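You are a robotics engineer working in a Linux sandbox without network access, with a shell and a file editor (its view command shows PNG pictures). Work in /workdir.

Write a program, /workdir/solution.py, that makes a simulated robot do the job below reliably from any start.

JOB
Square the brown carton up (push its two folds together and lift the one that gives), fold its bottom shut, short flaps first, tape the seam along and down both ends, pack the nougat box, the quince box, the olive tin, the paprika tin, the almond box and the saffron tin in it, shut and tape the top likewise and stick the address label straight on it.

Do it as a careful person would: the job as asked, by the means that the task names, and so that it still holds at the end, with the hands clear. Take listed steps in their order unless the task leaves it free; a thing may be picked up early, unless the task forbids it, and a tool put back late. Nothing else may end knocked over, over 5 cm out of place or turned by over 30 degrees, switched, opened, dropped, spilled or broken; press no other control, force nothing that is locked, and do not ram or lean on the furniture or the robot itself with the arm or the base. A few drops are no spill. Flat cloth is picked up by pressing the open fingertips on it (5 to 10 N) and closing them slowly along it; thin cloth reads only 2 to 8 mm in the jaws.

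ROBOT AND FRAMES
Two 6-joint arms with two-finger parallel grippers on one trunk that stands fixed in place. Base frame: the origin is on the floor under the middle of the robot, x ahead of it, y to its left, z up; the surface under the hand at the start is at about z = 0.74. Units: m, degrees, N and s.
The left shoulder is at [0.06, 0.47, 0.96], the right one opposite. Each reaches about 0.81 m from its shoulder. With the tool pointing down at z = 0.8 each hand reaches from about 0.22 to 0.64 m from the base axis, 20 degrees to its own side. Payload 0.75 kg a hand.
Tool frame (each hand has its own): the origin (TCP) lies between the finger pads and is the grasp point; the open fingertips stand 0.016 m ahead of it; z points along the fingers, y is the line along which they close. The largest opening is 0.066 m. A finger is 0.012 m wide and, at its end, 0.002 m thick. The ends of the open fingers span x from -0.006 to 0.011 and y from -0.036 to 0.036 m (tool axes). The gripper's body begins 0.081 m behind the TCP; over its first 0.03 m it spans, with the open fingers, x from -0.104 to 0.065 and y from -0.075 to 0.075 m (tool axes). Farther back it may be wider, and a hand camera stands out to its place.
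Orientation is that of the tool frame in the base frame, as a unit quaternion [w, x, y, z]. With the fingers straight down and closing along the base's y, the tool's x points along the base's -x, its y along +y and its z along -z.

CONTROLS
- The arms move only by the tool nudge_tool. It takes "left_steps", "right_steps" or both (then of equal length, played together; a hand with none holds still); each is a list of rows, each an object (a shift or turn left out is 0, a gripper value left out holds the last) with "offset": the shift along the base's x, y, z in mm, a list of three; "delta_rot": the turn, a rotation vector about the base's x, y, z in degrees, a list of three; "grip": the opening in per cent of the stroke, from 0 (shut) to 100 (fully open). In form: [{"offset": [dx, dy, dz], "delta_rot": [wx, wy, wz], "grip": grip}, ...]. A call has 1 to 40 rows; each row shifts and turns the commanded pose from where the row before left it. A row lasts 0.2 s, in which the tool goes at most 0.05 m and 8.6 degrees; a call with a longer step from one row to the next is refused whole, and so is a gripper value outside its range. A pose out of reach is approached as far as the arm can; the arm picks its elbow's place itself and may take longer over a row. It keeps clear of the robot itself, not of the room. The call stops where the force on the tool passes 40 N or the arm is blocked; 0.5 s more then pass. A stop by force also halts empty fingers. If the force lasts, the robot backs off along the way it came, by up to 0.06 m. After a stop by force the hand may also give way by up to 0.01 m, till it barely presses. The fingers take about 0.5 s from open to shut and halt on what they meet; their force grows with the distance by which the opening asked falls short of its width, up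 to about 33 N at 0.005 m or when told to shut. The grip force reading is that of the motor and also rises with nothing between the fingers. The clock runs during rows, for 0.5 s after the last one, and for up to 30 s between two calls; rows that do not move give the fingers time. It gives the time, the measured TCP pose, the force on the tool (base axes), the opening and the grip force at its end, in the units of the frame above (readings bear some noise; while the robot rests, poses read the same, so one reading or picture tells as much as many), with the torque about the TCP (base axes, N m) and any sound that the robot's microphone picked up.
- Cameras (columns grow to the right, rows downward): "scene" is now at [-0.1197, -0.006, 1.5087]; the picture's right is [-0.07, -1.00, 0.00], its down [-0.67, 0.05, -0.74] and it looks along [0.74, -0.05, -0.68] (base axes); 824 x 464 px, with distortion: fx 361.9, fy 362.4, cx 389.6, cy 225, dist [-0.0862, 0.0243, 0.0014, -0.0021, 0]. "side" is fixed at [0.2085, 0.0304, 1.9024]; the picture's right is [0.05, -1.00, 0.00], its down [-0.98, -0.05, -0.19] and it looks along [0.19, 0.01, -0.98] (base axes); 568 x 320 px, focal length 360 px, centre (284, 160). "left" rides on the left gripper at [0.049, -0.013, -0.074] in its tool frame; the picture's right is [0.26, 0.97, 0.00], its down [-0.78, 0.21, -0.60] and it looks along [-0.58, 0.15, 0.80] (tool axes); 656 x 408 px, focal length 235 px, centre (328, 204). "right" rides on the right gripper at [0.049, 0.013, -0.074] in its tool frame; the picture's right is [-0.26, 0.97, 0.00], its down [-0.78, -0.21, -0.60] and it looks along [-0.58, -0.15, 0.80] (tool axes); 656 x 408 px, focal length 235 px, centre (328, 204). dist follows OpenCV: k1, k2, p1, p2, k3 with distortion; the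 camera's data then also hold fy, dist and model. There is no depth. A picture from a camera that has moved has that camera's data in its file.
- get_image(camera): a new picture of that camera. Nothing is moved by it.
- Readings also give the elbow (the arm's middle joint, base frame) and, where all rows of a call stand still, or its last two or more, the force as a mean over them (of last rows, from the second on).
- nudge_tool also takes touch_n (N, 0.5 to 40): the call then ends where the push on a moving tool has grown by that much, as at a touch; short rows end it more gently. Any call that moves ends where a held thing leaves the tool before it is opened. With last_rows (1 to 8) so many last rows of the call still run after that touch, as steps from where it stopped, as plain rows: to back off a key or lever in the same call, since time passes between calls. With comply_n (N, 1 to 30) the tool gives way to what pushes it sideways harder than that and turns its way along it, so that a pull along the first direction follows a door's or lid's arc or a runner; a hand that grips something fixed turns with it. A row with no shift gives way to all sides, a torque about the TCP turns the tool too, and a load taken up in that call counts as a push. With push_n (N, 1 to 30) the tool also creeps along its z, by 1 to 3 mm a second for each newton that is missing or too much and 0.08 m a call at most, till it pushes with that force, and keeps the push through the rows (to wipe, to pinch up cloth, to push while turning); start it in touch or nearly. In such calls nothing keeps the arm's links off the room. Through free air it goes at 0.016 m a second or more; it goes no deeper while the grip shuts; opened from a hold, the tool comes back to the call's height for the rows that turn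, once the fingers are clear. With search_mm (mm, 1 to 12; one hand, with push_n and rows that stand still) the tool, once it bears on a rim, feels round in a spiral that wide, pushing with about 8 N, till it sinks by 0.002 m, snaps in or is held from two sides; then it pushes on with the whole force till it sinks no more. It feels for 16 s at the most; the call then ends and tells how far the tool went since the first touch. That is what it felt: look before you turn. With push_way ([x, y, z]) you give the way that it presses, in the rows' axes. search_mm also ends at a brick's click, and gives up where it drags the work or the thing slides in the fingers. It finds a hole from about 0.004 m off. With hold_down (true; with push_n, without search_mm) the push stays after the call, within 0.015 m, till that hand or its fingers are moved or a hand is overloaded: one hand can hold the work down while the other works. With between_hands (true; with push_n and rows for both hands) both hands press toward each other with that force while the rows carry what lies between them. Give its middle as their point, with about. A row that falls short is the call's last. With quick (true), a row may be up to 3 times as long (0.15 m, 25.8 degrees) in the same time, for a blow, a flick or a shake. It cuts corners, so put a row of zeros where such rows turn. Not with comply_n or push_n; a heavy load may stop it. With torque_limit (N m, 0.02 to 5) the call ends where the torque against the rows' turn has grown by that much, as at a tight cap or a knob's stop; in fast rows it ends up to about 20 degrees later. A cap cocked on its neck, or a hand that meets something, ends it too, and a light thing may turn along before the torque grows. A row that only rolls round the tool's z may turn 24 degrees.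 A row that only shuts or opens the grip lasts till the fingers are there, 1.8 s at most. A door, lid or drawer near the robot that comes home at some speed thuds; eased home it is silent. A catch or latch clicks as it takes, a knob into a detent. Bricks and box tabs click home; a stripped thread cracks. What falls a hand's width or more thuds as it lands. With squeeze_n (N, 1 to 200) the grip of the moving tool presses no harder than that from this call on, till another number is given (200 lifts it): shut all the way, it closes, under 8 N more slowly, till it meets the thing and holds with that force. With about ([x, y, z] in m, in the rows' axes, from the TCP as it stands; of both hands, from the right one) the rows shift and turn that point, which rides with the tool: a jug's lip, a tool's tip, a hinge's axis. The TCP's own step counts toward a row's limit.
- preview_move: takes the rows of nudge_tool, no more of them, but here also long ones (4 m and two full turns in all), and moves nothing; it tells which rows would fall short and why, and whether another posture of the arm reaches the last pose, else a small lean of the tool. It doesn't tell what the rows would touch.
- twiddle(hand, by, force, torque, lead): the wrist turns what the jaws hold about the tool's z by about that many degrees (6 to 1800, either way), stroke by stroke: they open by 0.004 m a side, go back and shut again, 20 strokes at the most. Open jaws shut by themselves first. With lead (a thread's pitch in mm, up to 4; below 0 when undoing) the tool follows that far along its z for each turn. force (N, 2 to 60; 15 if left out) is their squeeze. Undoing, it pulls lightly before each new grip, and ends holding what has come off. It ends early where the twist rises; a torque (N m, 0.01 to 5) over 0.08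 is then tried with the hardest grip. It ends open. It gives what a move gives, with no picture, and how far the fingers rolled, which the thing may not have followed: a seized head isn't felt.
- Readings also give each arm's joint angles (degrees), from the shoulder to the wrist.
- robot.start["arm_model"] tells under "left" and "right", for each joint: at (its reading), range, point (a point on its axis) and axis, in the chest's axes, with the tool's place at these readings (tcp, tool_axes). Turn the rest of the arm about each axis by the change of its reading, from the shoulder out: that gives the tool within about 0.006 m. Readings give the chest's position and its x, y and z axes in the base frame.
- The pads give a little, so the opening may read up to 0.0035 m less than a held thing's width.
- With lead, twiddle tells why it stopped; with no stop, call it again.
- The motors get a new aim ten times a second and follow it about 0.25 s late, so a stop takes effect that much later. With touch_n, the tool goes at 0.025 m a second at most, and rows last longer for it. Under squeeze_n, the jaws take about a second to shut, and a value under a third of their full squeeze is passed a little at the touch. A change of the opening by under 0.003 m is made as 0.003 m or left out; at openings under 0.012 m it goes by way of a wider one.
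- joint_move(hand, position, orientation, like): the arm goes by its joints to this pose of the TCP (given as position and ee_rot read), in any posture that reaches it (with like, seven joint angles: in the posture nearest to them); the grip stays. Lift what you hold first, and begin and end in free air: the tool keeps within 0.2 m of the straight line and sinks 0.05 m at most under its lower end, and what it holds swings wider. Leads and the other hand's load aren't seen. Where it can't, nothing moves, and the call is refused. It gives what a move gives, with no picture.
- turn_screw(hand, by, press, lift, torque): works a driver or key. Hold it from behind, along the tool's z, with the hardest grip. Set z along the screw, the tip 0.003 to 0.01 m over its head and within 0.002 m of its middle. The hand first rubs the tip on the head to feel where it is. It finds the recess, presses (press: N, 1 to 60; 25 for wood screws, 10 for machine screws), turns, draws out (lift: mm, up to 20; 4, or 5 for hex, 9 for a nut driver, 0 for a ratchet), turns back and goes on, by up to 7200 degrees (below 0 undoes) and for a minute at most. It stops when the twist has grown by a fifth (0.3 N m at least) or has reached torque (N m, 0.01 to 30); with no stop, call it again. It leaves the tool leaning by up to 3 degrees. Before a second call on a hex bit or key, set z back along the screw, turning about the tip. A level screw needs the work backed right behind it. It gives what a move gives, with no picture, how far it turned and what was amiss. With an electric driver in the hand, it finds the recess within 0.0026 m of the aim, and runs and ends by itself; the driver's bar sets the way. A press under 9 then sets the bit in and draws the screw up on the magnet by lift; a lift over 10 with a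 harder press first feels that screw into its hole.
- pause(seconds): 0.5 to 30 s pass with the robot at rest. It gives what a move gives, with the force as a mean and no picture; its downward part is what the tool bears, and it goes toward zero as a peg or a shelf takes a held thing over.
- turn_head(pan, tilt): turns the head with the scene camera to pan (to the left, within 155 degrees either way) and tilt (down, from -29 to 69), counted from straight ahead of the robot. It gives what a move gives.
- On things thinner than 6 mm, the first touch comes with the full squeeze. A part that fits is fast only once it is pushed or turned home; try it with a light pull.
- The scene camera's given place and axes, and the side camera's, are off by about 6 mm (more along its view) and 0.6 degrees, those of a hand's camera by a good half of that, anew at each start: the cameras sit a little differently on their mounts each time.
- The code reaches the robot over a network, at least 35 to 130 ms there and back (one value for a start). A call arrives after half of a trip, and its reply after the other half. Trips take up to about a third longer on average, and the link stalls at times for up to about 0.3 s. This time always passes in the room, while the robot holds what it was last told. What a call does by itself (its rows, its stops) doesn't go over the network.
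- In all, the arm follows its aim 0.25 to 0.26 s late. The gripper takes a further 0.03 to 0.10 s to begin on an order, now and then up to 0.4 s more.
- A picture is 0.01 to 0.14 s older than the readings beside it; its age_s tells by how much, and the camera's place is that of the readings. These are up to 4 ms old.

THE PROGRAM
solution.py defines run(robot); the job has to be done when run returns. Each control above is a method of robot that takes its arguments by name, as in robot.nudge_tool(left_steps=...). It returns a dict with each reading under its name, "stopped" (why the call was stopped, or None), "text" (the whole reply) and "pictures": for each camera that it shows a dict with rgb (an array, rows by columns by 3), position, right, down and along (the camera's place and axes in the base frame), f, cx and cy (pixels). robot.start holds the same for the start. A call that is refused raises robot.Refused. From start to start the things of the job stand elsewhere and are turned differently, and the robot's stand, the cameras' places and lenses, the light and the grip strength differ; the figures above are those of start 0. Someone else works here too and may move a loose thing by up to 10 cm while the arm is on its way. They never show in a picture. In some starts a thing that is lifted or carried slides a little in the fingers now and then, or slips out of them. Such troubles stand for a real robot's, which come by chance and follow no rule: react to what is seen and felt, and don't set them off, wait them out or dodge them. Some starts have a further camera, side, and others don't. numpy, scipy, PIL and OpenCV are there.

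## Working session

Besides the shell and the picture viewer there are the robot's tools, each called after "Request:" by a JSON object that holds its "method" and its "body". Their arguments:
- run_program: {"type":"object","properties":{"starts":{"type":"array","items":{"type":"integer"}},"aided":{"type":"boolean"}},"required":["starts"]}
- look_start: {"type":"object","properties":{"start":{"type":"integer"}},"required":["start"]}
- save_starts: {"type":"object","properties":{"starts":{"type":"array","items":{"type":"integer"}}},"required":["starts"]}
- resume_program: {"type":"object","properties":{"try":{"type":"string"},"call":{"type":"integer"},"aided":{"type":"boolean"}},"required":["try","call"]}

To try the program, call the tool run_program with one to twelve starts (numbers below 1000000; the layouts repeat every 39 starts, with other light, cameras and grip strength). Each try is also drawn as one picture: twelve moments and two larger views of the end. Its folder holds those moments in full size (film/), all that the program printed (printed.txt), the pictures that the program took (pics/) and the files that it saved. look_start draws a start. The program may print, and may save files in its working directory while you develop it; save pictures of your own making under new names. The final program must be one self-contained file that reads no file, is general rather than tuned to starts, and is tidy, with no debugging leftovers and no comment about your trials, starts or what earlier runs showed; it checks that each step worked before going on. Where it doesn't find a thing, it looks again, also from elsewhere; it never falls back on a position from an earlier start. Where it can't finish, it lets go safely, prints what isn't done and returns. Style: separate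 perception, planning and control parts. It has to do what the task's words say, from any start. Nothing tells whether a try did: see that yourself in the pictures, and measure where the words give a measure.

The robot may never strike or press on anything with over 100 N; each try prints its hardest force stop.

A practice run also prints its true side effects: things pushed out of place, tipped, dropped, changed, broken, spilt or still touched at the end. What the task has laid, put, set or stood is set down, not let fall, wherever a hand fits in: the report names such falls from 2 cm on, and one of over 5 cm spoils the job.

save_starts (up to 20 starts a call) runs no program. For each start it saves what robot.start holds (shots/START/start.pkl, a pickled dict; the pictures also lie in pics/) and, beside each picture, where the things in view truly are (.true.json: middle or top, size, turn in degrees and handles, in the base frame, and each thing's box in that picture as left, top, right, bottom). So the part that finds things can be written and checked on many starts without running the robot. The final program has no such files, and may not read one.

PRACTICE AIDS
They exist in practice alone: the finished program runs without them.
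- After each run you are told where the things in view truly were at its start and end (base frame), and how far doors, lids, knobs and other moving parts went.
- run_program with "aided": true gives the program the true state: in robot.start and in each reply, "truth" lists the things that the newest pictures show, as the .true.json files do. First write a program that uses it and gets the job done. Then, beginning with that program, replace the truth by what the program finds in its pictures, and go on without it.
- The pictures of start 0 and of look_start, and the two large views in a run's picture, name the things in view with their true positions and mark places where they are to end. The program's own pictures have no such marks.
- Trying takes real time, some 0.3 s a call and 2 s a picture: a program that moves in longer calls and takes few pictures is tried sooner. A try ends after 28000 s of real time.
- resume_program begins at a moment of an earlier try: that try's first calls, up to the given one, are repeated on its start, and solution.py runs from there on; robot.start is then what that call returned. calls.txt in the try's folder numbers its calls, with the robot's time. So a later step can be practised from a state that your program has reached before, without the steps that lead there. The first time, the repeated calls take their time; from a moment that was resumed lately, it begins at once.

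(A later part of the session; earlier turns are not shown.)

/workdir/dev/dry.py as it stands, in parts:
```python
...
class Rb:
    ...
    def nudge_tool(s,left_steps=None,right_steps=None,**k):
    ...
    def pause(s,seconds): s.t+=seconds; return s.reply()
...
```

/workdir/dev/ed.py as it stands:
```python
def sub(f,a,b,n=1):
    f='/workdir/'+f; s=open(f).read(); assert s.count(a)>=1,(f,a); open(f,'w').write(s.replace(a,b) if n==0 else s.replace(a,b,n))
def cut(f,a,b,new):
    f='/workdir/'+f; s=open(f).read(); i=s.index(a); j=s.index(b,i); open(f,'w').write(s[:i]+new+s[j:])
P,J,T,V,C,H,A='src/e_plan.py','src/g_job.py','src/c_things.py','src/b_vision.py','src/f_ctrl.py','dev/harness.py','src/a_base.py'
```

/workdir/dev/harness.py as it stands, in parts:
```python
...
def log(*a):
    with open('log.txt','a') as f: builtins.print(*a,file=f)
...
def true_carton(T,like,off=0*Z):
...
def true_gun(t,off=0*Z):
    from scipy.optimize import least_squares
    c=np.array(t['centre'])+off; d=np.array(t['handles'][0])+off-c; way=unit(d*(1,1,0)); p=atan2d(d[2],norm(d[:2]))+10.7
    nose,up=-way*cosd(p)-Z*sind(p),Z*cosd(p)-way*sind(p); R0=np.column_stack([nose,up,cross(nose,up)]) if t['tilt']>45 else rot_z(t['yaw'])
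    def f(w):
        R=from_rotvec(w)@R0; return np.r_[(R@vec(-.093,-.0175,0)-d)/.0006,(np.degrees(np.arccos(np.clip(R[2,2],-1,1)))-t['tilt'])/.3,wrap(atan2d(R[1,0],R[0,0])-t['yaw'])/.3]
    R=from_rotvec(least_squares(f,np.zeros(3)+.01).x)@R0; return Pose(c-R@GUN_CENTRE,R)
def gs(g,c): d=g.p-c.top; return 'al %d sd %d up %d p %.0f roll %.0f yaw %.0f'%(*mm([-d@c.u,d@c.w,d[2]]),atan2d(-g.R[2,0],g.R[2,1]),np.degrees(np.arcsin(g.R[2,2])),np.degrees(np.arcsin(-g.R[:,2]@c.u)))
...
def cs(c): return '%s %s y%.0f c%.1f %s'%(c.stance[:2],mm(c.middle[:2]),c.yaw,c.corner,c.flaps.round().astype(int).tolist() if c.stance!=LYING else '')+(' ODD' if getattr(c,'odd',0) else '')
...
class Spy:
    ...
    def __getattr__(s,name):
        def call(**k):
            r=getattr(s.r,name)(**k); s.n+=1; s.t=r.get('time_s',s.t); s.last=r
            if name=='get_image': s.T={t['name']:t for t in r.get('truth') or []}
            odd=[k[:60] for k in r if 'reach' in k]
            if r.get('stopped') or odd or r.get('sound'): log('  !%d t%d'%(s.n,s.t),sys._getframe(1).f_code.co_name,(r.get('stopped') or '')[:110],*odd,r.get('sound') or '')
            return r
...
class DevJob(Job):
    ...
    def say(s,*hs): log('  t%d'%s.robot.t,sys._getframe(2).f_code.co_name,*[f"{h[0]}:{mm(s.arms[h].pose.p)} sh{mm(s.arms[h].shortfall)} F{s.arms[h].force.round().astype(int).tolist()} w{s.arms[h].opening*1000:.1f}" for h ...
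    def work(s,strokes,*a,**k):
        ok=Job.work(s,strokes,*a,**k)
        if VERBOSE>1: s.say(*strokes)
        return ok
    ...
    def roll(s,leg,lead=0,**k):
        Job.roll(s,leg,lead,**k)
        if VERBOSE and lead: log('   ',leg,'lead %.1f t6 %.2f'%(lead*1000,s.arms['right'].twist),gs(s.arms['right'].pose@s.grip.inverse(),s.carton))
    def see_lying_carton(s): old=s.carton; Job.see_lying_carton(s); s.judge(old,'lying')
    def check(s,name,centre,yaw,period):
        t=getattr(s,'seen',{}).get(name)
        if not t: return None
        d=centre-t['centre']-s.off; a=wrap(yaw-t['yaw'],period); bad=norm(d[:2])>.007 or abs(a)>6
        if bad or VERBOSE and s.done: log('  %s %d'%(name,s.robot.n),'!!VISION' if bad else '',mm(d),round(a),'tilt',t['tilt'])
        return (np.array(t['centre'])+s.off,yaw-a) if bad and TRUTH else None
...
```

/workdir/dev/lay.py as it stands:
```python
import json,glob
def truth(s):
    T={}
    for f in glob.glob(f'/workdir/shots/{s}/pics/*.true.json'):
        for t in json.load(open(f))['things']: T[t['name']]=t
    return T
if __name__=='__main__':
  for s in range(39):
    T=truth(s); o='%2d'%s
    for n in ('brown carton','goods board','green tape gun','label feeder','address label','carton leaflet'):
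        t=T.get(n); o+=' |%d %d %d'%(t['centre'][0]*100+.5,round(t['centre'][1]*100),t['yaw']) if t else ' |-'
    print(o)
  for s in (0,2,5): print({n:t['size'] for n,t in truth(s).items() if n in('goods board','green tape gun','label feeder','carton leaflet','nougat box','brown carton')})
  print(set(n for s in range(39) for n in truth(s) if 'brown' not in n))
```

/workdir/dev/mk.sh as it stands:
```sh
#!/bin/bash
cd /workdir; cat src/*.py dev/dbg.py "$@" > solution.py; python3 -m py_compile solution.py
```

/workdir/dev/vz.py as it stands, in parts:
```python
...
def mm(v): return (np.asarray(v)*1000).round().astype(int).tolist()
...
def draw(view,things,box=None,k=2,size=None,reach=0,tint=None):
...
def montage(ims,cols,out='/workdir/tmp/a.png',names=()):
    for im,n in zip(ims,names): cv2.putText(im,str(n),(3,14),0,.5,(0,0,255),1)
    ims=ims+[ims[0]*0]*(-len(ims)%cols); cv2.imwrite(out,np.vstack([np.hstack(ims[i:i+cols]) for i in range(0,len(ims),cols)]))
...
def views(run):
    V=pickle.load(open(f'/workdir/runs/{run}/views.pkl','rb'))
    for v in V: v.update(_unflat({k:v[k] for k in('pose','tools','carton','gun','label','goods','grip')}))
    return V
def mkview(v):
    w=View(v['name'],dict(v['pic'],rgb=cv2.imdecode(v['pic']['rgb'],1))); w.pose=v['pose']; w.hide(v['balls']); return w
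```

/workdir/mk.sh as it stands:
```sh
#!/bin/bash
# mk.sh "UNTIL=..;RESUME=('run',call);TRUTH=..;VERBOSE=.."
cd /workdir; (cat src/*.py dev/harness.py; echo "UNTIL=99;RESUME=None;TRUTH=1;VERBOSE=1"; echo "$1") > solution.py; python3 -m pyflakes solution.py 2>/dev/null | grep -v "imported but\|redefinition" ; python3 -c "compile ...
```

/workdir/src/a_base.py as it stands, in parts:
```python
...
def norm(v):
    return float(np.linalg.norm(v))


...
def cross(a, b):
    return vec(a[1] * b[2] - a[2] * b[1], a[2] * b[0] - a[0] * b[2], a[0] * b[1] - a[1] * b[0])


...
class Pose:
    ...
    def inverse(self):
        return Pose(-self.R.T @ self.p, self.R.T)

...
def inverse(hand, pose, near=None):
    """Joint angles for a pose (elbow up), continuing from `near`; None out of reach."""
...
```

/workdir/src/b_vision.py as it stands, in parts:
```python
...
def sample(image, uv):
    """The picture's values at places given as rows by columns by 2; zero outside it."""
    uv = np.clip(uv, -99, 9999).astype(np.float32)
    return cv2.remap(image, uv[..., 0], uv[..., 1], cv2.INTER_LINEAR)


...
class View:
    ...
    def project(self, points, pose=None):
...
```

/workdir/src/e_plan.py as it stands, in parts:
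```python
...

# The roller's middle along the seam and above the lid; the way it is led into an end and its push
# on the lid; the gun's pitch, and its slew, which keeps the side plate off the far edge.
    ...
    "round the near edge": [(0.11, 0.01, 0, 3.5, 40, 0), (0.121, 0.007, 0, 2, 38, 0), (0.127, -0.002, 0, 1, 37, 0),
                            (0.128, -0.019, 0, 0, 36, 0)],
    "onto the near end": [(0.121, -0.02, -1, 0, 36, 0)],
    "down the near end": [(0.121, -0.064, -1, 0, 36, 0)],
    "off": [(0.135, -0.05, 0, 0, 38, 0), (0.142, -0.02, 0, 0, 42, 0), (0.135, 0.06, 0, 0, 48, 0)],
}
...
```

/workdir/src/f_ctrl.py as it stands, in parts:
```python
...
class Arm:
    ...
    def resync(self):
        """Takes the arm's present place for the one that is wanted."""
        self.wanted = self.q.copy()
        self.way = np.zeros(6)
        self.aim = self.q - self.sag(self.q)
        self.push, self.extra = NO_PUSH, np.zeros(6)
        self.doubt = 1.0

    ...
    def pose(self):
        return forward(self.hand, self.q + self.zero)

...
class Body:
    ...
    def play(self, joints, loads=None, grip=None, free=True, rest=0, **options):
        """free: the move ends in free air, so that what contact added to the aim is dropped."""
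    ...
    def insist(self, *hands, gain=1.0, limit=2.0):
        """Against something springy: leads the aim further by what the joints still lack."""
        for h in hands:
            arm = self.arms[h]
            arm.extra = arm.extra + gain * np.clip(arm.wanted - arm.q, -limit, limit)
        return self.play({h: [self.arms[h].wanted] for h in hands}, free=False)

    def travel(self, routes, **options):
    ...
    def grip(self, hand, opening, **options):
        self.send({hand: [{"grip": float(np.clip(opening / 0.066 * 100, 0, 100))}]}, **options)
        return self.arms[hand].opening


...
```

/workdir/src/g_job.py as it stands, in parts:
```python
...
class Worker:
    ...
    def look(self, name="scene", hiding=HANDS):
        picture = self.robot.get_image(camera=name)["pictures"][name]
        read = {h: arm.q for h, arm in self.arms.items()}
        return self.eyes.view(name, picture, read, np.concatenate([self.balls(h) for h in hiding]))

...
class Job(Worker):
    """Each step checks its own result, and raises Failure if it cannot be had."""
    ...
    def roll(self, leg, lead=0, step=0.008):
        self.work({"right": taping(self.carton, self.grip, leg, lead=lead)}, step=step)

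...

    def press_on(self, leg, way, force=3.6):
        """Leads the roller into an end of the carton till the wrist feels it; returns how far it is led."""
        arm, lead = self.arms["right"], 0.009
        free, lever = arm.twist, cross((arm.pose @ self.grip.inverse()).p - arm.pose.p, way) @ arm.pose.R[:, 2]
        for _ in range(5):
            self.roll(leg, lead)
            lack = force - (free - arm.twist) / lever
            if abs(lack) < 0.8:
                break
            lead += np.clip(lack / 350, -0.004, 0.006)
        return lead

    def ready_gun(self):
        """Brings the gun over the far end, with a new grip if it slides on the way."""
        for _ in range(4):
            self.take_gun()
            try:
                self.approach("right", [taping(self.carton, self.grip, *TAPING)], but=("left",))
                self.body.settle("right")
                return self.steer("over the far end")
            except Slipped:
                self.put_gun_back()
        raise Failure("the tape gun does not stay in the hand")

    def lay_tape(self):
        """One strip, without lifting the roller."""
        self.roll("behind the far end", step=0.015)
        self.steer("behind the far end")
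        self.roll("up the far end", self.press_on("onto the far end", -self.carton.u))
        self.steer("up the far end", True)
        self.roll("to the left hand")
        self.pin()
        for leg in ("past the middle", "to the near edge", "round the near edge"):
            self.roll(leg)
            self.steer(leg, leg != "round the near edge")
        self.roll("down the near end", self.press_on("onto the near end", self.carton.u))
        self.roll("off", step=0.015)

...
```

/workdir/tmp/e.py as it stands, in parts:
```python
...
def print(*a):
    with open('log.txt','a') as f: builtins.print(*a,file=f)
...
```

View /workdir/runs/080_start3/film.png

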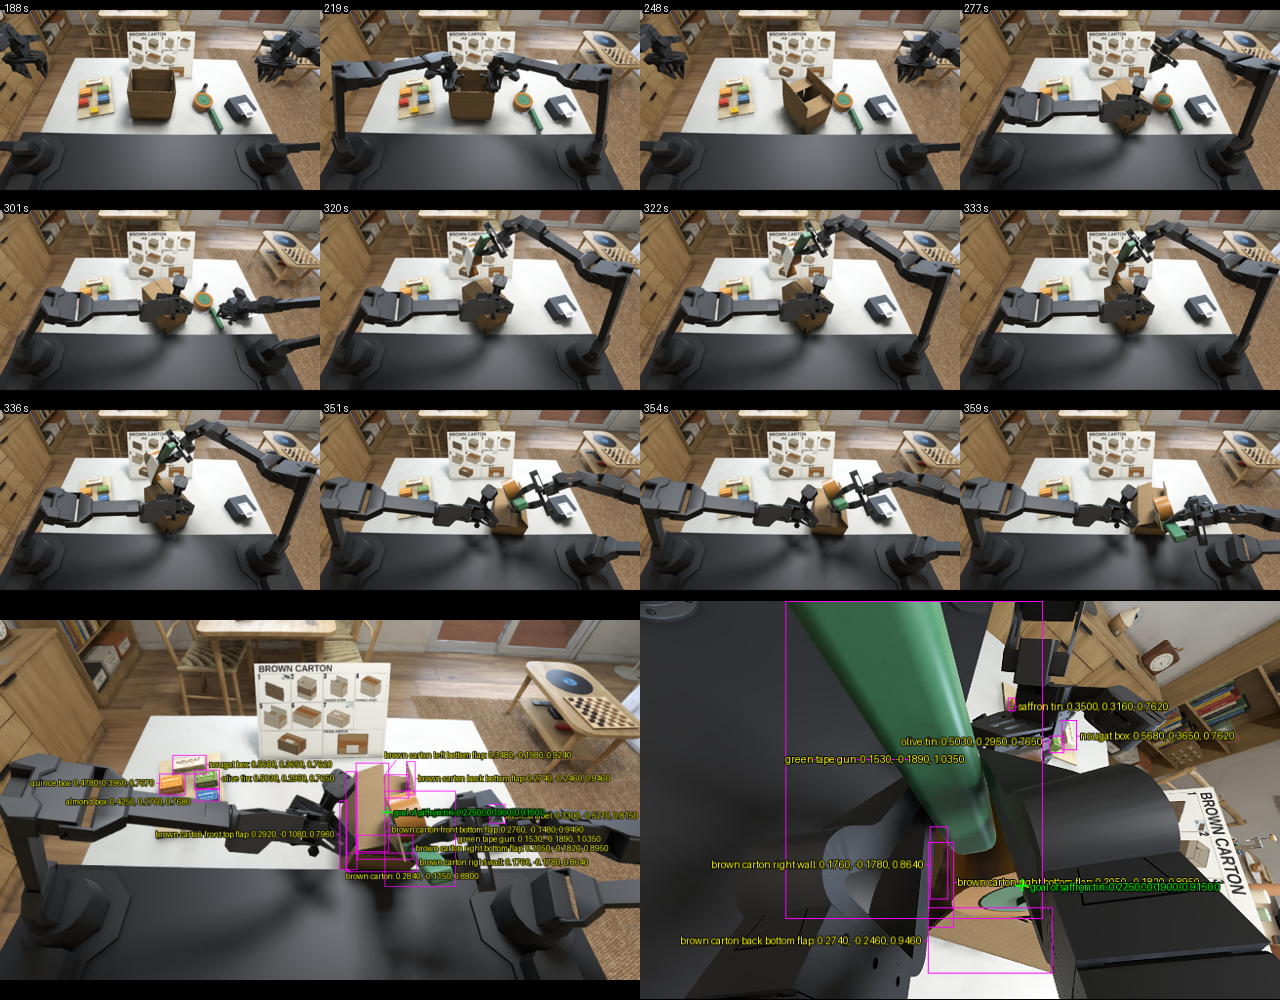

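```bash
cd /workdir && export PYTHONPATH=dev:$PYTHONPATH OMP_NUM_THREADS=1 && cat dev/vz.py | head -60 && cat > tmp/t1.py <<'E'
from vz import *
import sys
for v in views(sys.argv[1]):
    if v['name']!='scene': continue
    t=true_carton(v['T'],v['carton'],v['off'])
    l=v['tools']['left'].p-v['carton'].top; c=v['carton']
    print(v['n'],v['by'][0],t and cs(t),'| left',mm([-l@c.u,l@c.w,l[2]]))
E
python3 tmp/t1.py 080_start3; sed -n 150,175p runs/080_start3/calls.txt | cut -c1-200
```

```text
"""offline helpers: from vz import *"""
import sys,glob,json,pickle,time
sys.path.insert(0,'/workdir/dev')
exec(''.join(open(f).read() for f in sorted(glob.glob('/workdir/src/[a-g]*.py'))))
from lay import truth
np.set_printoptions(precision=1,suppress=True,linewidth=200)
def mm(v): return (np.asarray(v)*1000).round().astype(int).tolist()
def load(f):
    p=json.load(open(f[:-4]+'.json')); p['rgb']=cv2.imread(f)[...,::-1]; return p
def draw(view,things,box=None,k=2,size=None,reach=0,tint=None):
    im=np.uint8(np.clip(view.rgb*215*(.6+.4*view.clear[...,None]),0,255))[...,::-1]; O=[Outline(p,view) for p in things]
    if box is None:
        uv=np.concatenate([o.uv for o in O]+[np.zeros((0,2))]); uv=uv if len(uv) else np.array([[0,0],[600,400.]]); c=(uv.min(0)+uv.max(0))/2; r=(uv.max(0)-uv.min(0))/2+8
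        s=np.array(size or (2*r*k)); r=s/2*max(2*r/s); box=np.r_[c-r,c+r]
    box=np.array(box,float); k=size[0]/(box[2]-box[0]) if size else k; size=size or tuple(int(x) for x in (box[2:]-box[:2])*k)
    im=cv2.warpAffine(np.ascontiguousarray(im),np.array([[k,0,-k*box[0]],[0,k,-k*box[1]]]),size,flags=cv2.INTER_CUBIC)
    for o in O:
        for u,r in zip(o.uv,o.rim): cv2.circle(im,tuple(((u-box[:2])*k).round().astype(int).tolist()),1,(255,0,255) if r else (255,255,0),-1)
    return im
def montage(ims,cols,out='/workdir/tmp/a.png',names=()):
    for im,n in zip(ims,names): cv2.putText(im,str(n),(3,14),0,.5,(0,0,255),1)
    ims=ims+[ims[0]*0]*(-len(ims)%cols); cv2.imwrite(out,np.vstack([np.hstack(ims[i:i+cols]) for i in range(0,len(ims),cols)]))
def shot(s,cam):
    st=pickle.load(open(f'/workdir/shots/{s}/start.pkl','rb')); v=View(cam,st['pictures'][cam])
    v.hide(np.concatenate([arm_balls(h,np.delete(st[h+'_joint angles'],2),.066) for h in HANDS])); return v
def survey(run):
    V,T,ml,mr=pickle.load(open(f'/workdir/runs/{run}/views.pkl','rb')); s=int(run.split('start')[1])
    E=Eyes(pickle.load(open(f'/workdir/shots/{s%39}/start.pkl','rb'))); E.mounts={'left':Pose(**ml),'right':Pose(**mr)}
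    for v in V: v['pic']['rgb']=cv2.imdecode(v['pic']['rgb'],1)
    def mk(i): v=V[i]; return E.view(v['name'],v['pic'],v['q'],np.concatenate([arm_balls(h,v['q'][h]+E.zero(h),.066) for h in HANDS]))
    return E,V,T,mk
RUNS=['071_start%d'%s for s in (17,3,35,2,14)]
def free_sizes():
    i0=Outline.__init__
    def init(s,parts,*a,**k): i0(s,parts,*a,**k); s.h0=np.array([p.half for p in parts])+1e-9
    def misses(s,parts,pose=None):
        A,P,H=[np.array(x) for x in zip(*[(p.pose.R,p.pose.p,p.half+1e-9) for p in parts])]
        return ((s.view.project(P[s.index]+np.einsum("nij,nj->ni",A[s.index],s.local*(H/s.h0)[s.index]),pose)-s.uv)*s.normal).sum(1)-s.offset
    Outline.__init__,Outline.misses=init,misses
def rooms():
    o={}
    for s,(th,n,g) in pickle.load(open('/workdir/tmp/rooms.pkl','rb')).items():
        r=Room(); r.things|={k:[Box(Pose(p,R),h) if t=='Box' else Cylinder(Pose(p,R),h[0],h[2]) for t,p,R,h in P] for k,P in th.items() if k not in('table','platform')}; o[s]=(r,Carton(*n,LYING),Pose(**g))
    return o
exec(open('/workdir/dev/harness.py').read().split('class Spy')[0].replace("def log(","def _log("))
def views(run):
    V=pickle.load(open(f'/workdir/runs/{run}/views.pkl','rb'))
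    for v in V: v.update(_unflat({k:v[k] for k in('pose','tools','carton','gun','label','goods','grip')}))
    return V
def mkview(v):
    w=View(v['name'],dict(v['pic'],rgb=cv2.imdecode(v['pic']['rgb'],1))); w.pose=v['pose']; w.hide(v['balls']); return w
125 see_gun on [355, -70] y33 c87.7 [90, 90, 90, 90] | left [72, 0, 18]
141 see_gun on [357, -72] y33 c87.6 [90, 84, 90, 83] | left [72, -3, 24]
155 see_gun_in_hand on [358, -72] y33 c87.6 [90, 82, 89, 81] | left [72, -3, 26]
157 see_gun_in_hand on [358, -72] y33 c87.6 [90, 82, 89, 81] | left [72, -3, 26]
159 see_gun_in_hand on [358, -72] y33 c87.6 [89, 82, 89, 81] | left [72, -3, 26]
165 see_gun_in_hand on [349, -80] y31 c90.0 [89, 82, 89, 80] | left [79, -2, 26]
167 see_gun_in_hand on [349, -80] y31 c90.1 [89, 81, 89, 80] | left [79, -2, 26]
169 see_gun_in_hand on [349, -80] y31 c90.1 [89, 81, 89, 80] | left [79, -2, 26]
174 see_carton on [311, -118] y22 c91.4 [88, 71, 89, 53] | left [45, 43, 85]
177 see_gun_in_hand on [296, -182] y-7 c92.6 [90, 90, 90, 36] | left [42, 60, 16]
179 see_gun_in_hand on [296, -182] y-7 c92.6 [90, 90, 90, 36] | left [42, 60, 16]
181 see_gun_in_hand on [296, -182] y-7 c92.6 [90, 90, 90, 36] | left [42, 60, 15]
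184 see_gun_in_hand on [291, -187] y-5 c92.4 [88, 48, 116, 33] ODD | left [42, 60, 15]
150 314.6 s joint_move
151 317.8 s nudge_tool
152 318.8 s nudge_tool
153 319.7 s nudge_tool
154 320.5 s nudge_tool
155 320.6 s get_image
156 322.1 s nudge_tool
157 322.2 s get_image
158 325.2 s nudge_tool
159 325.3 s get_image
160 327.1 s nudge_tool
161 327.9 s nudge_tool
162 328.7 s nudge_tool
163 329.8 s nudge_tool
164 332.6 s nudge_tool
165 332.8 s get_image
166 334.2 s nudge_tool
167 334.3 s get_image
168 335.8 s nudge_tool
169 335.9 s get_image
170 337.4 s nudge_tool
171 339.4 s nudge_tool
172 341.9 s nudge_tool
173 342.9 s nudge_tool
174 343.0 s get_image
175 346.3 s nudge_tool
```

```bash
cd /workdir && grep -h "stopped in" runs/*/log.txt runs/*/printed.txt 2>/dev/null | sed 's/.*stopped in row [0-9]*//' | sed 's/[0-9.]\+/N/g' | cut -c1-260 | sort | uniq -c | sort -rn | head; export PYTHONPATH=dev:$PYTHONPATH; python3 tmp/t1.py 076_start17 | tail -22 | cut -c1-120
```

```text
     17  (left hand): the force on the tool passed its limit at N N (the readings are from after the  
     10  (right hand): the force on the tool changed 
      9  (left hand): the force on the tool passed its limit at N N (the readings 
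      5  (right hand): the force on the tool passed its limit at N N (the reading 
      3  (left hand): the arm was blocked (hand on something outside); the commanded pose is now the m 
      2  (right hand): the held thing left the tool; the commanded pose is now the measured one 
      2  (left hand): the force on the tool changed  
      1  (right hand): the held thing left the tool; the commanded pose is now the 
      1  (right hand): the held thing left the tool; the commanded pose is now th 
      1  (right hand): the force on the tool passed its limit at N N (the readin 
92 see_carton on [394, 1] y-90 c87.5 [0, 0, 0, 0] | left [141, 2, 102]
104 see_carton on [392, -2] y-90 c87.2 [87, 1, 85, -2] | left [468, -72, 148]
106 see_carton on [392, -2] y90 c87.2 [85, 0, 87, 1] | left [-2, 75, 101]
113 see_carton on [360, -73] y33 c87.4 [86, -3, 84, 1] | left [-269, 475, 151]
116 see_carton on [360, -73] y33 c87.4 [85, 0, 84, 1] | left [8, 134, 120]
121 see_carton on [354, -69] y32 c88.2 [90, 45, 90, 90] | left [74, 25, 83]
128 see_carton on [355, -71] y32 c88.1 [90, 90, 90, 90] | left [74, 2, 18]
132 see_gun on [355, -71] y32 c88.1 [90, 90, 90, 90] | left [74, 1, 18]
144 see_gun_in_hand on [355, -70] y32 c88.1 [90, 90, 90, 90] | left [74, 1, 18]
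146 see_gun_in_hand on [355, -70] y32 c88.1 [90, 90, 90, 90] | left [74, 1, 18]
149 see_gun_in_hand on [355, -70] y32 c88.1 [90, 90, 90, 90] | left [75, 1, 18]
151 see_gun_in_hand on [355, -70] y32 c88.1 [90, 90, 90, 90] | left [75, 1, 18]
153 see_gun_in_hand on [355, -70] y32 c88.1 [90, 90, 90, 90] | left [75, 1, 18]
157 see_carton on [355, -67] y31 c88.1 [90, 90, 90, 79] | left [43, 57, 31]
160 see_gun_in_hand on [356, -68] y31 c88.1 [90, 90, 90, 79] | left [42, 56, 18]
162 see_gun_in_hand on [356, -69] y30 c88.1 [90, 90, 90, 79] | left [42, 55, 19]
164 see_gun_in_hand on [356, -69] y30 c88.1 [90, 90, 90, 79] | left [42, 55, 19]
166 see_gun_in_hand on [356, -69] y30 c88.1 [90, 90, 90, 79] | left [42, 55, 19]
182 see_gun_closely on [356, -69] y31 c88.1 [90, 90, 89, 79] | left [-250, 472, 174]
186 see_gun_closely on [419, -82] y34 c87.2 [90, 90, 89, 78] | left [-250, 472, 173]
190 see_carton on [419, -82] y34 c87.2 [90, 90, 89, 78] | left [-250, 473, 174]
```

```bash
cd /workdir && cp solution.py tmp/sol_keep.py && cat > solution.py <<'E'
import numpy as np
def run(robot):
    def show(t,r): print(t,np.round(r['left_position'],4),np.round(r['right_position'],4),r['stopped'])
    show('a',robot.nudge_tool(left_steps=[{'offset':[20,0,-10]}]*5))
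    show('b',robot.pause(seconds=2))
    show('c',robot.nudge_tool(right_steps=[{'offset':[20,0,-40]}]*6))
    r=robot.nudge_tool(right_steps=[{'offset':[0,0,-8]}]*30); show('force',r)
    show('d',robot.pause(seconds=3))
    r=robot.nudge_tool(right_steps=[{'offset':[0,0,10]}]*3); show('up',r)
    r=robot.nudge_tool(right_steps=[{'offset':[0,0,-4]}]*30,touch_n=10); show('touch',r)
    show('d',robot.pause(seconds=3))
E
```

```text
(no output)
```

Request:
{"method": "run_program", "body": {"starts": [3], "aided": true}}

```text
start 3: the program ran to its end; ended at 21 s after 8 calls; force stops 1, the hardest at 42 N; side effects: parcel left top is still touched; picture: runs/081_start3/film.png
truly, at the start (base frame, m): brown carton middle [0.348, -0.019, 0.742], turned -118.0 degrees; nougat box middle [0.568, 0.365, 0.762], turned -76.0 degrees; brown carton inside top [0.311, 0.001, 0.813], turned -118.0 degrees; quince box middle [0.478, 0.396, 0.767], turned -76.0 degrees; olive tin middle [0.503, 0.295, 0.765], turned -76.0 degrees; paprika tin middle [0.398, 0.386, 0.77], turned -76.0 degrees; almond box middle [0.425, 0.276, 0.768], turned -76.0 degrees; saffron tin middle [0.35, 0.316, 0.762], turned -76.0 degrees; address label middle [0.33, -0.521, 0.815], turned -75.0 degrees; goods board middle [0.471, 0.341, 0.745], turned -76.0 degrees; brown carton left wall middle [0.364, 0.012, 0.748], turned to 2.0 degrees (shut 90.0, open 0.0); brown carton left top flap middle [0.435, -0.026, 0.748], turned to 0.0 degrees (shut 90.0, open 0.0); brown carton front top flap middle [0.421, -0.059, 0.742], turned to 0.0 degrees (shut 90.0, open 0.0); brown carton back wall middle [0.281, -0.142, 0.751], turned to 178.0 degrees (shut 90.0, open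 0.0); brown carton left bottom flap middle [0.294, 0.05, 0.748], turned to 0.0 degrees (shut 90.0, open 0.0); brown carton front bottom flap middle [0.274, 0.021, 0.742], turned to 0.0 degrees (shut 90.0, open 0.0)
truly, at the end (base frame, m): brown carton middle [0.363, 0.0, 0.742], turned -119.0 degrees; nougat box middle [0.568, 0.365, 0.762], turned -76.0 degrees; brown carton inside top [0.326, 0.02, 0.813], turned -119.0 degrees; quince box middle [0.478, 0.396, 0.767], turned -76.0 degrees; olive tin middle [0.503, 0.295, 0.765], turned -76.0 degrees; paprika tin middle [0.398, 0.386, 0.77], turned -76.0 degrees; almond box middle [0.425, 0.276, 0.768], turned -76.0 degrees; saffron tin middle [0.35, 0.316, 0.762], turned -76.0 degrees; address label middle [0.33, -0.521, 0.815], turned -75.0 degrees; brown carton left top flap middle [0.45, -0.008, 0.748], turned to 0.4 degrees (shut 90.0, open 0.0); brown carton front top flap middle [0.436, -0.04, 0.742], turned to -0.0 degrees (shut 90.0, open 0.0); brown carton left wall middle [0.379, 0.031, 0.748], turned to 2.0 degrees (shut 90.0, open 0.0); brown carton back top flap middle [0.369, -0.163, 0.751], turned to 0.0 degrees (shut 90.0, open 0.0); goods board middle [0.471, 0.341, 0.745], turned -76.0 degrees; brown carton left bottom flap middle [0.309, 0.069, 0.748], turned to 0.0 degrees (shut 90.0, open 0.0); brown carton back wall middle [0.296, -0.123, 0.751], turned to 178.0 degrees (shut 90.0, open 0.0)
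truly, parts that move: brown carton left wall turns from 90 (shut) to 0 (open) degrees: 2 at the start, 2 to 2 on the way, 2 at the end; brown carton left top flap turns from 90 (shut) to 0 (open) degrees: 0 at the start, 0 to 0.4 on the way, 0.4 at the end; brown carton front top flap turns from 90 (shut) to 0 (open) degrees: 0 at the start, 0 to 0 on the way, -0 at the end; brown carton back wall turns from 90 (shut) to 0 (open) degrees: 178 at the start, 178 to 178 on the way, 178 at the end; brown carton left bottom flap turns from 90 (shut) to 0 (open) degrees: 0 at the start, 0 to 0 on the way, 0 at the end; brown carton front bottom flap turns from 90 (shut) to 0 (open) degrees: 0 at the start, 0 to 0 on the way, 0 at the end; brown carton back top flap turns from 90 (shut) to 0 (open) degrees: 0 at the start, 0 to 0 on the way, 0 at the end
a [0.4866 0.3444 0.9305] [ 0.347  -0.058   1.0251] None
b [0.4878 0.3443 0.9303] [ 0.347  -0.058   1.0251] None
c [0.4881 0.3443 0.9304] [ 0.4584 -0.0641  0.7867] None
force [0.4885 0.3445 0.9307] [ 0.4776 -0.0419  0.7604] stopped in row 12 (right hand): the force on the tool passed its limit at 42 N (the readings are from after the stop); the commanded pose is now the measured one
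d [0.4885 0.3445 0.9306] [ 0.477  -0.0425  0.7605] None
up [0.4885 0.3445 0.9306] [ 0.4729 -0.0464  0.7767] None
touch [0.4884 0.3445 0.9305] [ 0.4787 -0.0408  0.7601] stopped in row 13 (right hand): the force on the tool changed by as much as was asked; the commanded pose now lies on the row's line, as far along as the tool got
d [0.4884 0.3445 0.9305] [ 0.4787 -0.0409  0.7603] None
```

```bash
cd /workdir && cat > solution.py <<'E'
import numpy as np
def run(robot):
    def show(t,r): print(t,np.round(r['left_position'],4),r['left_ft_force'],(r['stopped'] or '')[:60])
    show('a',robot.nudge_tool(left_steps=[{'offset':[0,-25,-40]}]*6))
    show('a',robot.nudge_tool(left_steps=[{'offset':[0,0,-5]}]*19))
    show('b',robot.pause(seconds=2))
    show('c',robot.nudge_tool(right_steps=[{'offset':[20,0,-40]}]*6))
    r=robot.nudge_tool(right_steps=[{'offset':[0,0,-4]}]*30,touch_n=10); show('touch',r)
    show('d',robot.pause(seconds=2))
    r=robot.nudge_tool(right_steps=[{'offset':[0,0,-8]}]*30); show('force',r)
    show('d',robot.pause(seconds=3))
    show('up',robot.nudge_tool(left_steps=[{'offset':[0,0,10]}]*6))
E
```

```text
(no output)
```

Request:
{"method": "run_program", "body": {"starts": [3]}}

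```text
start 3: the program ran to its end; ended at 22 s after 9 calls; force stops 3, the hardest at 59 N; side effects: parcel left top is still touched; picture: runs/082_start3/film.png
truly, at the start (base frame, m): brown carton middle [0.348, -0.019, 0.742], turned -118.0 degrees; nougat box middle [0.568, 0.365, 0.762], turned -76.0 degrees; brown carton inside top [0.311, 0.001, 0.813], turned -118.0 degrees; quince box middle [0.478, 0.396, 0.767], turned -76.0 degrees; olive tin middle [0.503, 0.295, 0.765], turned -76.0 degrees; paprika tin middle [0.398, 0.386, 0.77], turned -76.0 degrees; almond box middle [0.425, 0.276, 0.768], turned -76.0 degrees; saffron tin middle [0.35, 0.316, 0.762], turned -76.0 degrees; address label middle [0.33, -0.521, 0.815], turned -75.0 degrees; goods board middle [0.471, 0.341, 0.745], turned -76.0 degrees; brown carton left wall middle [0.364, 0.012, 0.748], turned to 2.0 degrees (shut 90.0, open 0.0); brown carton left top flap middle [0.435, -0.026, 0.748], turned to 0.0 degrees (shut 90.0, open 0.0); brown carton front top flap middle [0.421, -0.059, 0.742], turned to 0.0 degrees (shut 90.0, open 0.0); brown carton back wall middle [0.281, -0.142, 0.751], turned to 178.0 degrees (shut 90.0, open 0.0); brown carton left bottom flap middle [0.294, 0.05, 0.748], turned to 0.0 degrees (shut 90.0, open 0.0); brown carton front bottom flap middle [0.274, 0.021, 0.742], turned to 0.0 degrees (shut 90.0, open 0.0)
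truly, at the end (base frame, m): brown carton middle [0.364, 0.0, 0.742], turned -118.0 degrees; nougat box middle [0.568, 0.365, 0.762], turned -76.0 degrees; brown carton inside top [0.327, 0.02, 0.813], turned -118.0 degrees; quince box middle [0.478, 0.396, 0.767], turned -76.0 degrees; olive tin middle [0.503, 0.295, 0.765], turned -76.0 degrees; paprika tin middle [0.398, 0.386, 0.77], turned -76.0 degrees; almond box middle [0.426, 0.276, 0.768], turned -76.0 degrees; saffron tin middle [0.35, 0.315, 0.762], turned -76.0 degrees; address label middle [0.33, -0.521, 0.815], turned -75.0 degrees; brown carton left top flap middle [0.451, -0.007, 0.748], turned to 0.4 degrees (shut 90.0, open 0.0); brown carton front top flap middle [0.438, -0.04, 0.742], turned to -0.0 degrees (shut 90.0, open 0.0); brown carton left wall middle [0.38, 0.031, 0.748], turned to 2.0 degrees (shut 90.0, open 0.0); brown carton back top flap middle [0.371, -0.163, 0.751], turned to 0.0 degrees (shut 90.0, open 0.0); goods board middle [0.471, 0.341, 0.745], turned -76.0 degrees; brown carton left bottom flap middle [0.31, 0.069, 0.748], turned to 0.0 degrees (shut 90.0, open 0.0); brown carton back wall middle [0.298, -0.123, 0.751], turned to 178.0 degrees (shut 90.0, open 0.0)
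truly, parts that move: brown carton left wall turns from 90 (shut) to 0 (open) degrees: 2 at the start, 2 to 2 on the way, 2 at the end; brown carton left top flap turns from 90 (shut) to 0 (open) degrees: 0 at the start, 0 to 0.4 on the way, 0.4 at the end; brown carton front top flap turns from 90 (shut) to 0 (open) degrees: 0 at the start, 0 to 0 on the way, -0 at the end; brown carton back wall turns from 90 (shut) to 0 (open) degrees: 178 at the start, 178 to 178 on the way, 178 at the end; brown carton left bottom flap turns from 90 (shut) to 0 (open) degrees: 0 at the start, 0 to 0 on the way, 0 at the end; brown carton front bottom flap turns from 90 (shut) to 0 (open) degrees: 0 at the start, 0 to 0 on the way, 0 at the end; brown carton back top flap turns from 90 (shut) to 0 (open) degrees: 0 at the start, 0 to 0 on the way, 0 at the end
a [0.3896 0.2161 0.7657] [-0.4, -0.7, 5.1] stopped in row 6 (left hand): the force on the tool passed i
a [0.3904 0.2157 0.7653] [0.3, -1.0, 4.0] stopped in row 7 (left hand): the force on the tool passed i
b [0.3904 0.2157 0.7655] [0.6, -0.2, 0.8] 
c [0.3904 0.2157 0.7655] [0.2, 0.0, 0.1] 
touch [0.3904 0.2158 0.7655] [-0.6, -1.3, 0.2] stopped in row 10 (right hand): the force on the tool change
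d [0.3904 0.2158 0.7655] [-0.2, -0.5, -0.1] 
force [0.3904 0.2159 0.7655] [-0.1, 0.8, -0.1] stopped in row 10 (right hand): the force on the tool passed
d [0.3904 0.2159 0.7655] [-0.6, -0.6, -0.3] 
up [0.3875 0.2182 0.8173] [-0.1, 0.5, -2.7]
```

```bash
cd /workdir && export PYTHONPATH=dev:$PYTHONPATH && cat > tmp/e.py <<'E'
from ed import *
sub(C,'''        for h in hands:
            self.arms[h].resync()
        return False

    def settle''','''        for h, arm in self.arms.items():
            arm.doubt = 1.0
            if h in hands:
                arm.resync()
            elif norm(arm.force) < norm(arm.force + arm.push[:3]) - 3:  # the stop has taken this hand's push away too
                arm.aim = arm.q.copy()
                self.play({h: [arm.wanted]}, free=False)
        return False

    def settle''')
sub(H,"*odd,r.get('sound') or '')","*odd,r.get('sound') or '',r.get('left_ft_force'),r.get('right_ft_force'))")
sub(H,"[:110]","[:75]")
E
python3 tmp/e.py && ./mk.sh "UNTIL=6;RESUME=[('077_start3',121),('076_start17',128)]"
```

```text
(no output)
```

Request:
{"method": "resume_program", "body": {"try": "077_start3", "call": 121, "aided": true}}

```text
start 3: the program ran to its end; ended at 433 s after 78 calls; force stops 0; side effects: none; picture: runs/083_start3/film.png
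truly, at the start (base frame, m): brown carton middle [0.348, -0.019, 0.742], turned -118.0 degrees; nougat box middle [0.568, 0.365, 0.762], turned -76.0 degrees; brown carton inside top [0.311, 0.001, 0.813], turned -118.0 degrees; quince box middle [0.478, 0.396, 0.767], turned -76.0 degrees; olive tin middle [0.503, 0.295, 0.765], turned -76.0 degrees; paprika tin middle [0.398, 0.386, 0.77], turned -76.0 degrees; almond box middle [0.425, 0.276, 0.768], turned -76.0 degrees; saffron tin middle [0.35, 0.316, 0.762], turned -76.0 degrees; address label middle [0.33, -0.521, 0.815], turned -75.0 degrees; goods board middle [0.471, 0.341, 0.745], turned -76.0 degrees; brown carton left wall middle [0.364, 0.012, 0.748], turned to 2.0 degrees (shut 90.0, open 0.0); brown carton left top flap middle [0.435, -0.026, 0.748], turned to 0.0 degrees (shut 90.0, open 0.0); brown carton front top flap middle [0.421, -0.059, 0.742], turned to 0.0 degrees (shut 90.0, open 0.0); brown carton back wall middle [0.281, -0.142, 0.751], turned to 178.0 degrees (shut 90.0, open 0.0); brown carton left bottom flap middle [0.294, 0.05, 0.748], turned to 0.0 degrees (shut 90.0, open 0.0); brown carton front bottom flap middle [0.274, 0.021, 0.742], turned to 0.0 degrees (shut 90.0, open 0.0)
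truly, at the end (base frame, m): brown carton middle [0.321, 0.028, 0.79], turned 32.0 degrees; nougat box middle [0.568, 0.365, 0.762], turned -76.0 degrees; brown carton inside top [0.359, -0.033, 0.748], turned 32.0 degrees; quince box middle [0.478, 0.396, 0.767], turned -76.0 degrees; olive tin middle [0.503, 0.295, 0.765], turned -76.0 degrees; paprika tin middle [0.398, 0.386, 0.77], turned -76.0 degrees; almond box middle [0.425, 0.276, 0.768], turned -76.0 degrees; saffron tin middle [0.35, 0.316, 0.762], turned -76.0 degrees; address label middle [0.33, -0.521, 0.815], turned -75.0 degrees; label feeder middle [0.367, -0.51, 0.777], turned -75.0 degrees; green tape gun middle [0.379, -0.317, 0.769], turned 12.0 degrees; goods board middle [0.471, 0.341, 0.745], turned -76.0 degrees; brown carton left top flap middle [0.27, -0.088, 0.87], turned to -0.0 degrees (shut 90.0, open 0.0); brown carton back top flap middle [0.401, -0.091, 0.874], turned to 0.6 degrees (shut 90.0, open 0.0)
truly, parts that move: brown carton left wall turns from 90 (shut) to 0 (open) degrees: 2 at the start, 2 to 87.7 on the way, 87.7 at the end; brown carton left top flap turns from 90 (shut) to 0 (open) degrees: 0 at the start, 0 to 0 on the way, -0 at the end; brown carton front top flap turns from 90 (shut) to 0 (open) degrees: 0 at the start, 0 to 3.8 on the way, 1 at the end; brown carton back wall turns from 90 (shut) to 0 (open) degrees: 178 at the start, 92.3 to 178 on the way, 92.3 at the end; brown carton left bottom flap turns from 90 (shut) to 0 (open) degrees: 0 at the start, 0 to 90.1 on the way, 90 at the end; brown carton front bottom flap turns from 90 (shut) to 0 (open) degrees: 0 at the start, 0 to 90.4 on the way, 90.3 at the end; brown carton right bottom flap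 turns from 90 (shut) to 0 (open) degrees: 90 at the start, 90 to 90.1 on the way, 90 at the end; brown carton right wall turns from 90 (shut) to 0 (open) degrees: 87.7 at the start, 87.7 to 87.7 on the way, 87.7 at the end
```

```bash
cd /workdir && cat runs/083_start3/log.txt
```

```text
== taping the bottom call 121 t277
   gun 141 al -133 sd -15 up 26 p 63 roll 3 yaw 5 | true al -136 sd -18 up 23 p 63 roll 4 yaw 5 shift [8, 1, 4] turn [-0. -5. -1.] w21.7 
   gun 143 al -135 sd -1 up 26 p 62 roll -0 yaw 4 | true al -137 sd -3 up 24 p 63 roll -0 yaw 3 shift [8, 2, 3] turn [ 1. -4. -1.] w21.7 
   gun 145 al -134 sd -3 up -51 p 75 roll -0 yaw 5 | true al -132 sd -5 up -50 p 76 roll 1 yaw 5 shift [7, 1, 4] turn [ 1. -5. -1.] w21.7 
    onto the far end lead 9.0 t6 -0.49 al -121 sd -4 up -47 p 74 roll 1 yaw 5
    up the far end lead 9.0 t6 -0.30 al -100 sd -5 up 10 p 65 roll 0 yaw 1
   gun 148 al -109 sd -6 up 12 p 62 roll 1 yaw 2 | true al -106 sd -6 up 12 p 64 roll 1 yaw 0 shift [8, 1, 4] turn [ 0. -4.  2.] w22.2 
   gun 150 al -92 sd 1 up 12 p 67 roll 0 yaw 1 | true al -93 sd 0 up 12 p 67 roll -0 yaw -2 shift [8, 2, 4] turn [-0. -5.  1.] w22.1 
  pin 154 on [356, -70] y33 c87.7 [90, 90, 90, 90] d [0, -1] -0.1 0.4
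   gun 157 al 38 sd 3 up 12 p 57 roll -1 yaw -1 | true al 36 sd 0 up 12 p 57 roll -0 yaw -2 shift [7, 1, 3] turn [ 0. -5.  1.] w21.9 
   gun 159 al 87 sd -4 up 12 p 44 roll 0 yaw 0 | true al 86 sd -3 up 12 p 44 roll 1 yaw -1 shift [8, 1, 3] turn [-0. -5.  1.] w21.9 
   gun 161 al 128 sd -5 up -24 p 37 roll 1 yaw 0 | true al 129 sd -3 up -23 p 38 roll 1 yaw 0 shift [8, 1, 4] turn [ 0. -6. -1.] w21.7 
   gun 163 al 128 sd -1 up -21 p 37 roll 0 yaw 1 | true al 129 sd 1 up -22 p 38 roll 0 yaw 0 shift [8, 1, 2] turn [ 0. -6. -1.] w21.7 
    onto the near end lead 9.0 t6 0.72 al 118 sd 8 up -24 p 37 roll -1 yaw -1
    down the near end lead 9.0 t6 0.48 al 115 sd 2 up -67 p 37 roll -0 yaw 0
  green tape gun 176  [2, 0, 0] 0 tilt 0
  tape 178 on [356, -68] y33 c87.7 [90, 90, 90, 90] d [1, -2] -0.6 0.4
== turning the carton over call 183 t382
  line_up 188 on [352, -72] y33 c87.7 [90, 90, 90, 90] d [1, -1] -0.2 0.4
  turn_over 199 up [369, -32] y34 c87.3 [2, 1, 0, 1] !!VISION up [371, -32] y31 c92.7 [2, 1, -1, 3]
== end call 199 t433
cpu 10
```

```bash
cd /workdir && export PYTHONPATH=dev:$PYTHONPATH && cat > tmp/v2.py <<'E'
from vz import *
import sys
V=views(sys.argv[1]); ims=[]
for v in V:
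    if v['by'][1]=='tape' and v['name']=='left' or v['by'][0]=='tape' :
        w=mkview(v); ims.append(cv2.resize(np.uint8(np.clip(w.rgb*215,0,255))[...,::-1].copy(),(656,408)))
v=[v for v in V if v['by'][0]=='see_carton' and v['by'][2]=='tape'][-1]; w=mkview(v); c=w.project(v['carton'].top)
ims.append(draw(w,[],np.r_[c-(100,50),c+(100,74)],size=(656,408)))
v=V[-1]; w=mkview(v); c=w.project(v['carton'].top)
ims.append(draw(w,[],np.r_[c-(100,50),c+(100,74)],size=(656,408)))
montage(ims,2)
E
python3 tmp/v2.py 083_start3
```

```text
(no output)
```

View /workdir/tmp/a.png

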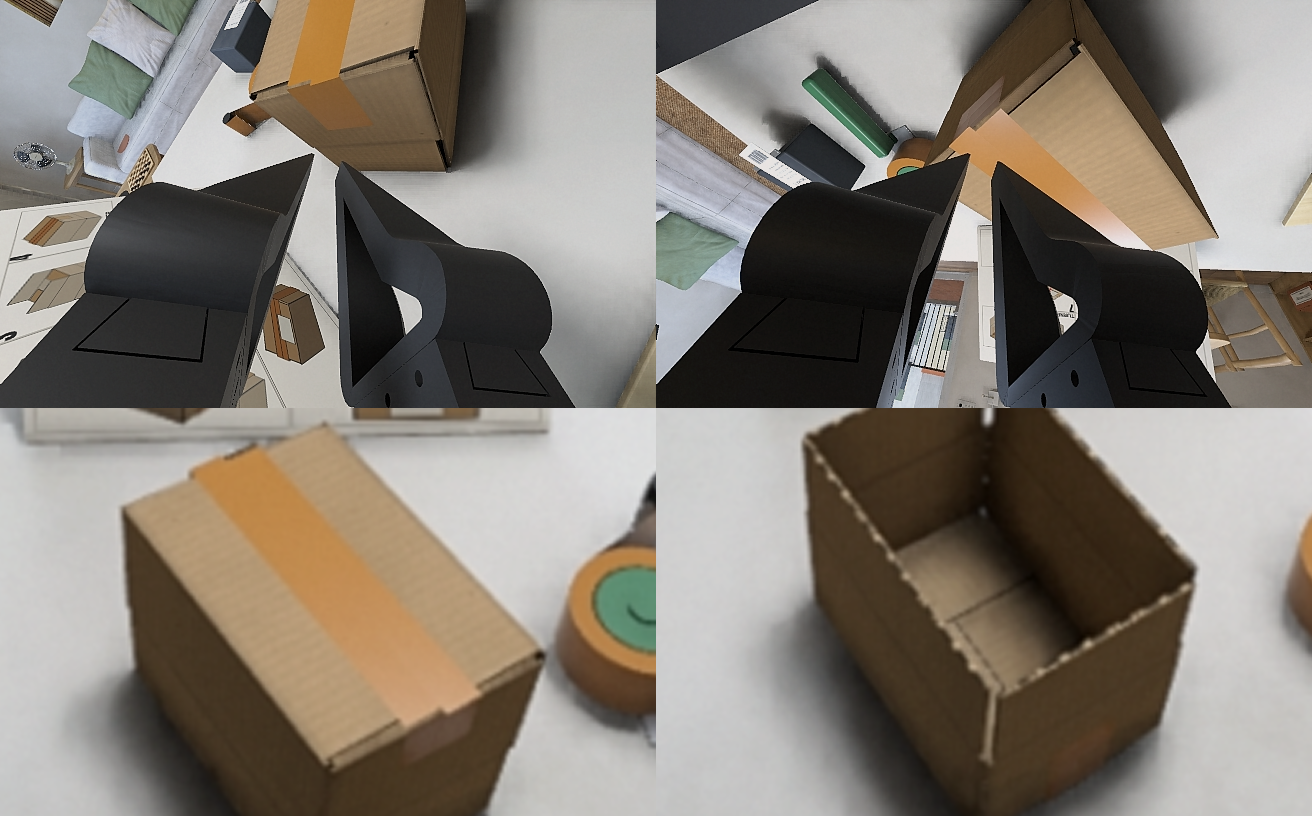

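```bash
cd /workdir && export PYTHONPATH=dev:$PYTHONPATH && cat > tmp/v3.py <<'E'
from vz import *
import sys
def rect(w,c,end):
    a,d=np.meshgrid(np.arange(-.075,.075,.0005),np.arange(-.01,.1,.0005))
    P=c.top+c.u*end*.109+c.w*a[...,None]-Z*d[...,None]
    im=sample(w.rgb,w.project(P)); im=np.uint8(np.clip(im/np.percentile(im[60:160,60:240],90)*170,0,255))[...,::-1].copy()
    for k in range(0,100,10): cv2.line(im,(0,20+2*k),(10+10*(k%50==0),20+2*k),(0,0,255),1)
    return im
ims=[]
for run in sys.argv[1:]:
  V=views(run)
  L=[v for v in V if v['by'][1]=='tape' and v['name']=='left']
  S=[v for v in V if v['by'][0]=='see_carton' and v['by'][2]=='tape']
  for i,s in enumerate(S):
    for v,e in zip(L[2*i:2*i+2]+[s],(1,-1,-1)): ims.append(rect(mkview(v),L[2*i]['carton'],e))
montage(ims,3)
E
python3 tmp/v3.py 083_start3
```

```text
(no output)
```

View /workdir/tmp/a.png

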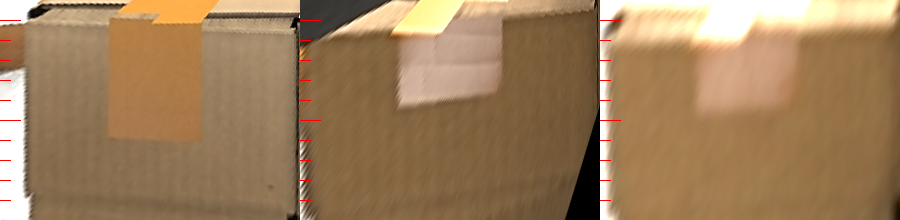

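```bash
cd /workdir && export PYTHONPATH=dev:$PYTHONPATH && cat > tmp/e.py <<'E'
from ed import *
sub(P,'''    "onto the near end": [(0.121, -0.02, -1, 0, 36, 0)],
    "down the near end": [(0.121, -0.064, -1, 0, 36, 0)],
''','''    **{("near end", depth): [(0.121, -depth / 1000, -1, 0, 35, 0)] for depth in NEAR_DEPTHS},
''')
sub(P,'''# The roller's middle along''','''NEAR_DEPTHS = (20, 31, 42, 53, 62)

# The roller's middle along''')
sub(P,"(0.128, -0.019, 0, 0, 36, 0)]","(0.128, -0.019, 0, 0, 35, 0)]")
cut(J,"    def press_on(","    def ready_gun",'''    def press_on(self, legs, way, force=3.6):
        """Leads the roller into an end of the carton, so that the wrist feels it all along; returns how far it is led."""
        arm, lead = self.arms["right"], 0.009
        free, lever = arm.twist, cross((arm.pose @ self.grip.inverse()).p - arm.pose.p, way) @ arm.pose.R[:, 2]
        for leg in legs:
            for _ in range(4):
                self.roll(leg, lead)
                lack = force - (free - arm.twist) / lever
                if abs(lack) < 0.8 or lack > 0 and lead > 0.018:
                    break
                lead += np.clip(lack / 350, -0.004, 0.005)
        return lead

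''')
sub(J,'self.press_on("onto the far end",','self.press_on(["onto the far end"],')
sub(J,'''        self.roll("down the near end", self.press_on("onto the near end", self.carton.u))
''','''        self.press_on([("near end", depth) for depth in NEAR_DEPTHS], self.carton.u)
''')
sub(H,'''gs(s.arms['right'].pose@s.grip.inverse(),s.carton))
''','''gs(s.arms['right'].pose@s.grip.inverse(),s.carton))
        if VERBOSE>1 and lead:
            s.look(); t=s.seen.get('green tape gun'); c=true_carton(s.seen,s.carton,s.off); log('      true',t and gs(true_gun(t,s.off),c or s.carton),c and cs(c))
    def press_on(s,*a):
        if VERBOSE: log('    free t6 %.2f'%s.arms['right'].twist)
        return Job.press_on(s,*a)
''')
sub(H,"if VERBOSE>1: s.say(*strokes)","if VERBOSE>2: s.say(*strokes)")
E
python3 tmp/e.py && ./mk.sh "UNTIL=5;RESUME=[('077_start3',121),('076_start17',128)];VERBOSE=2"
```

```text
(no output)
```

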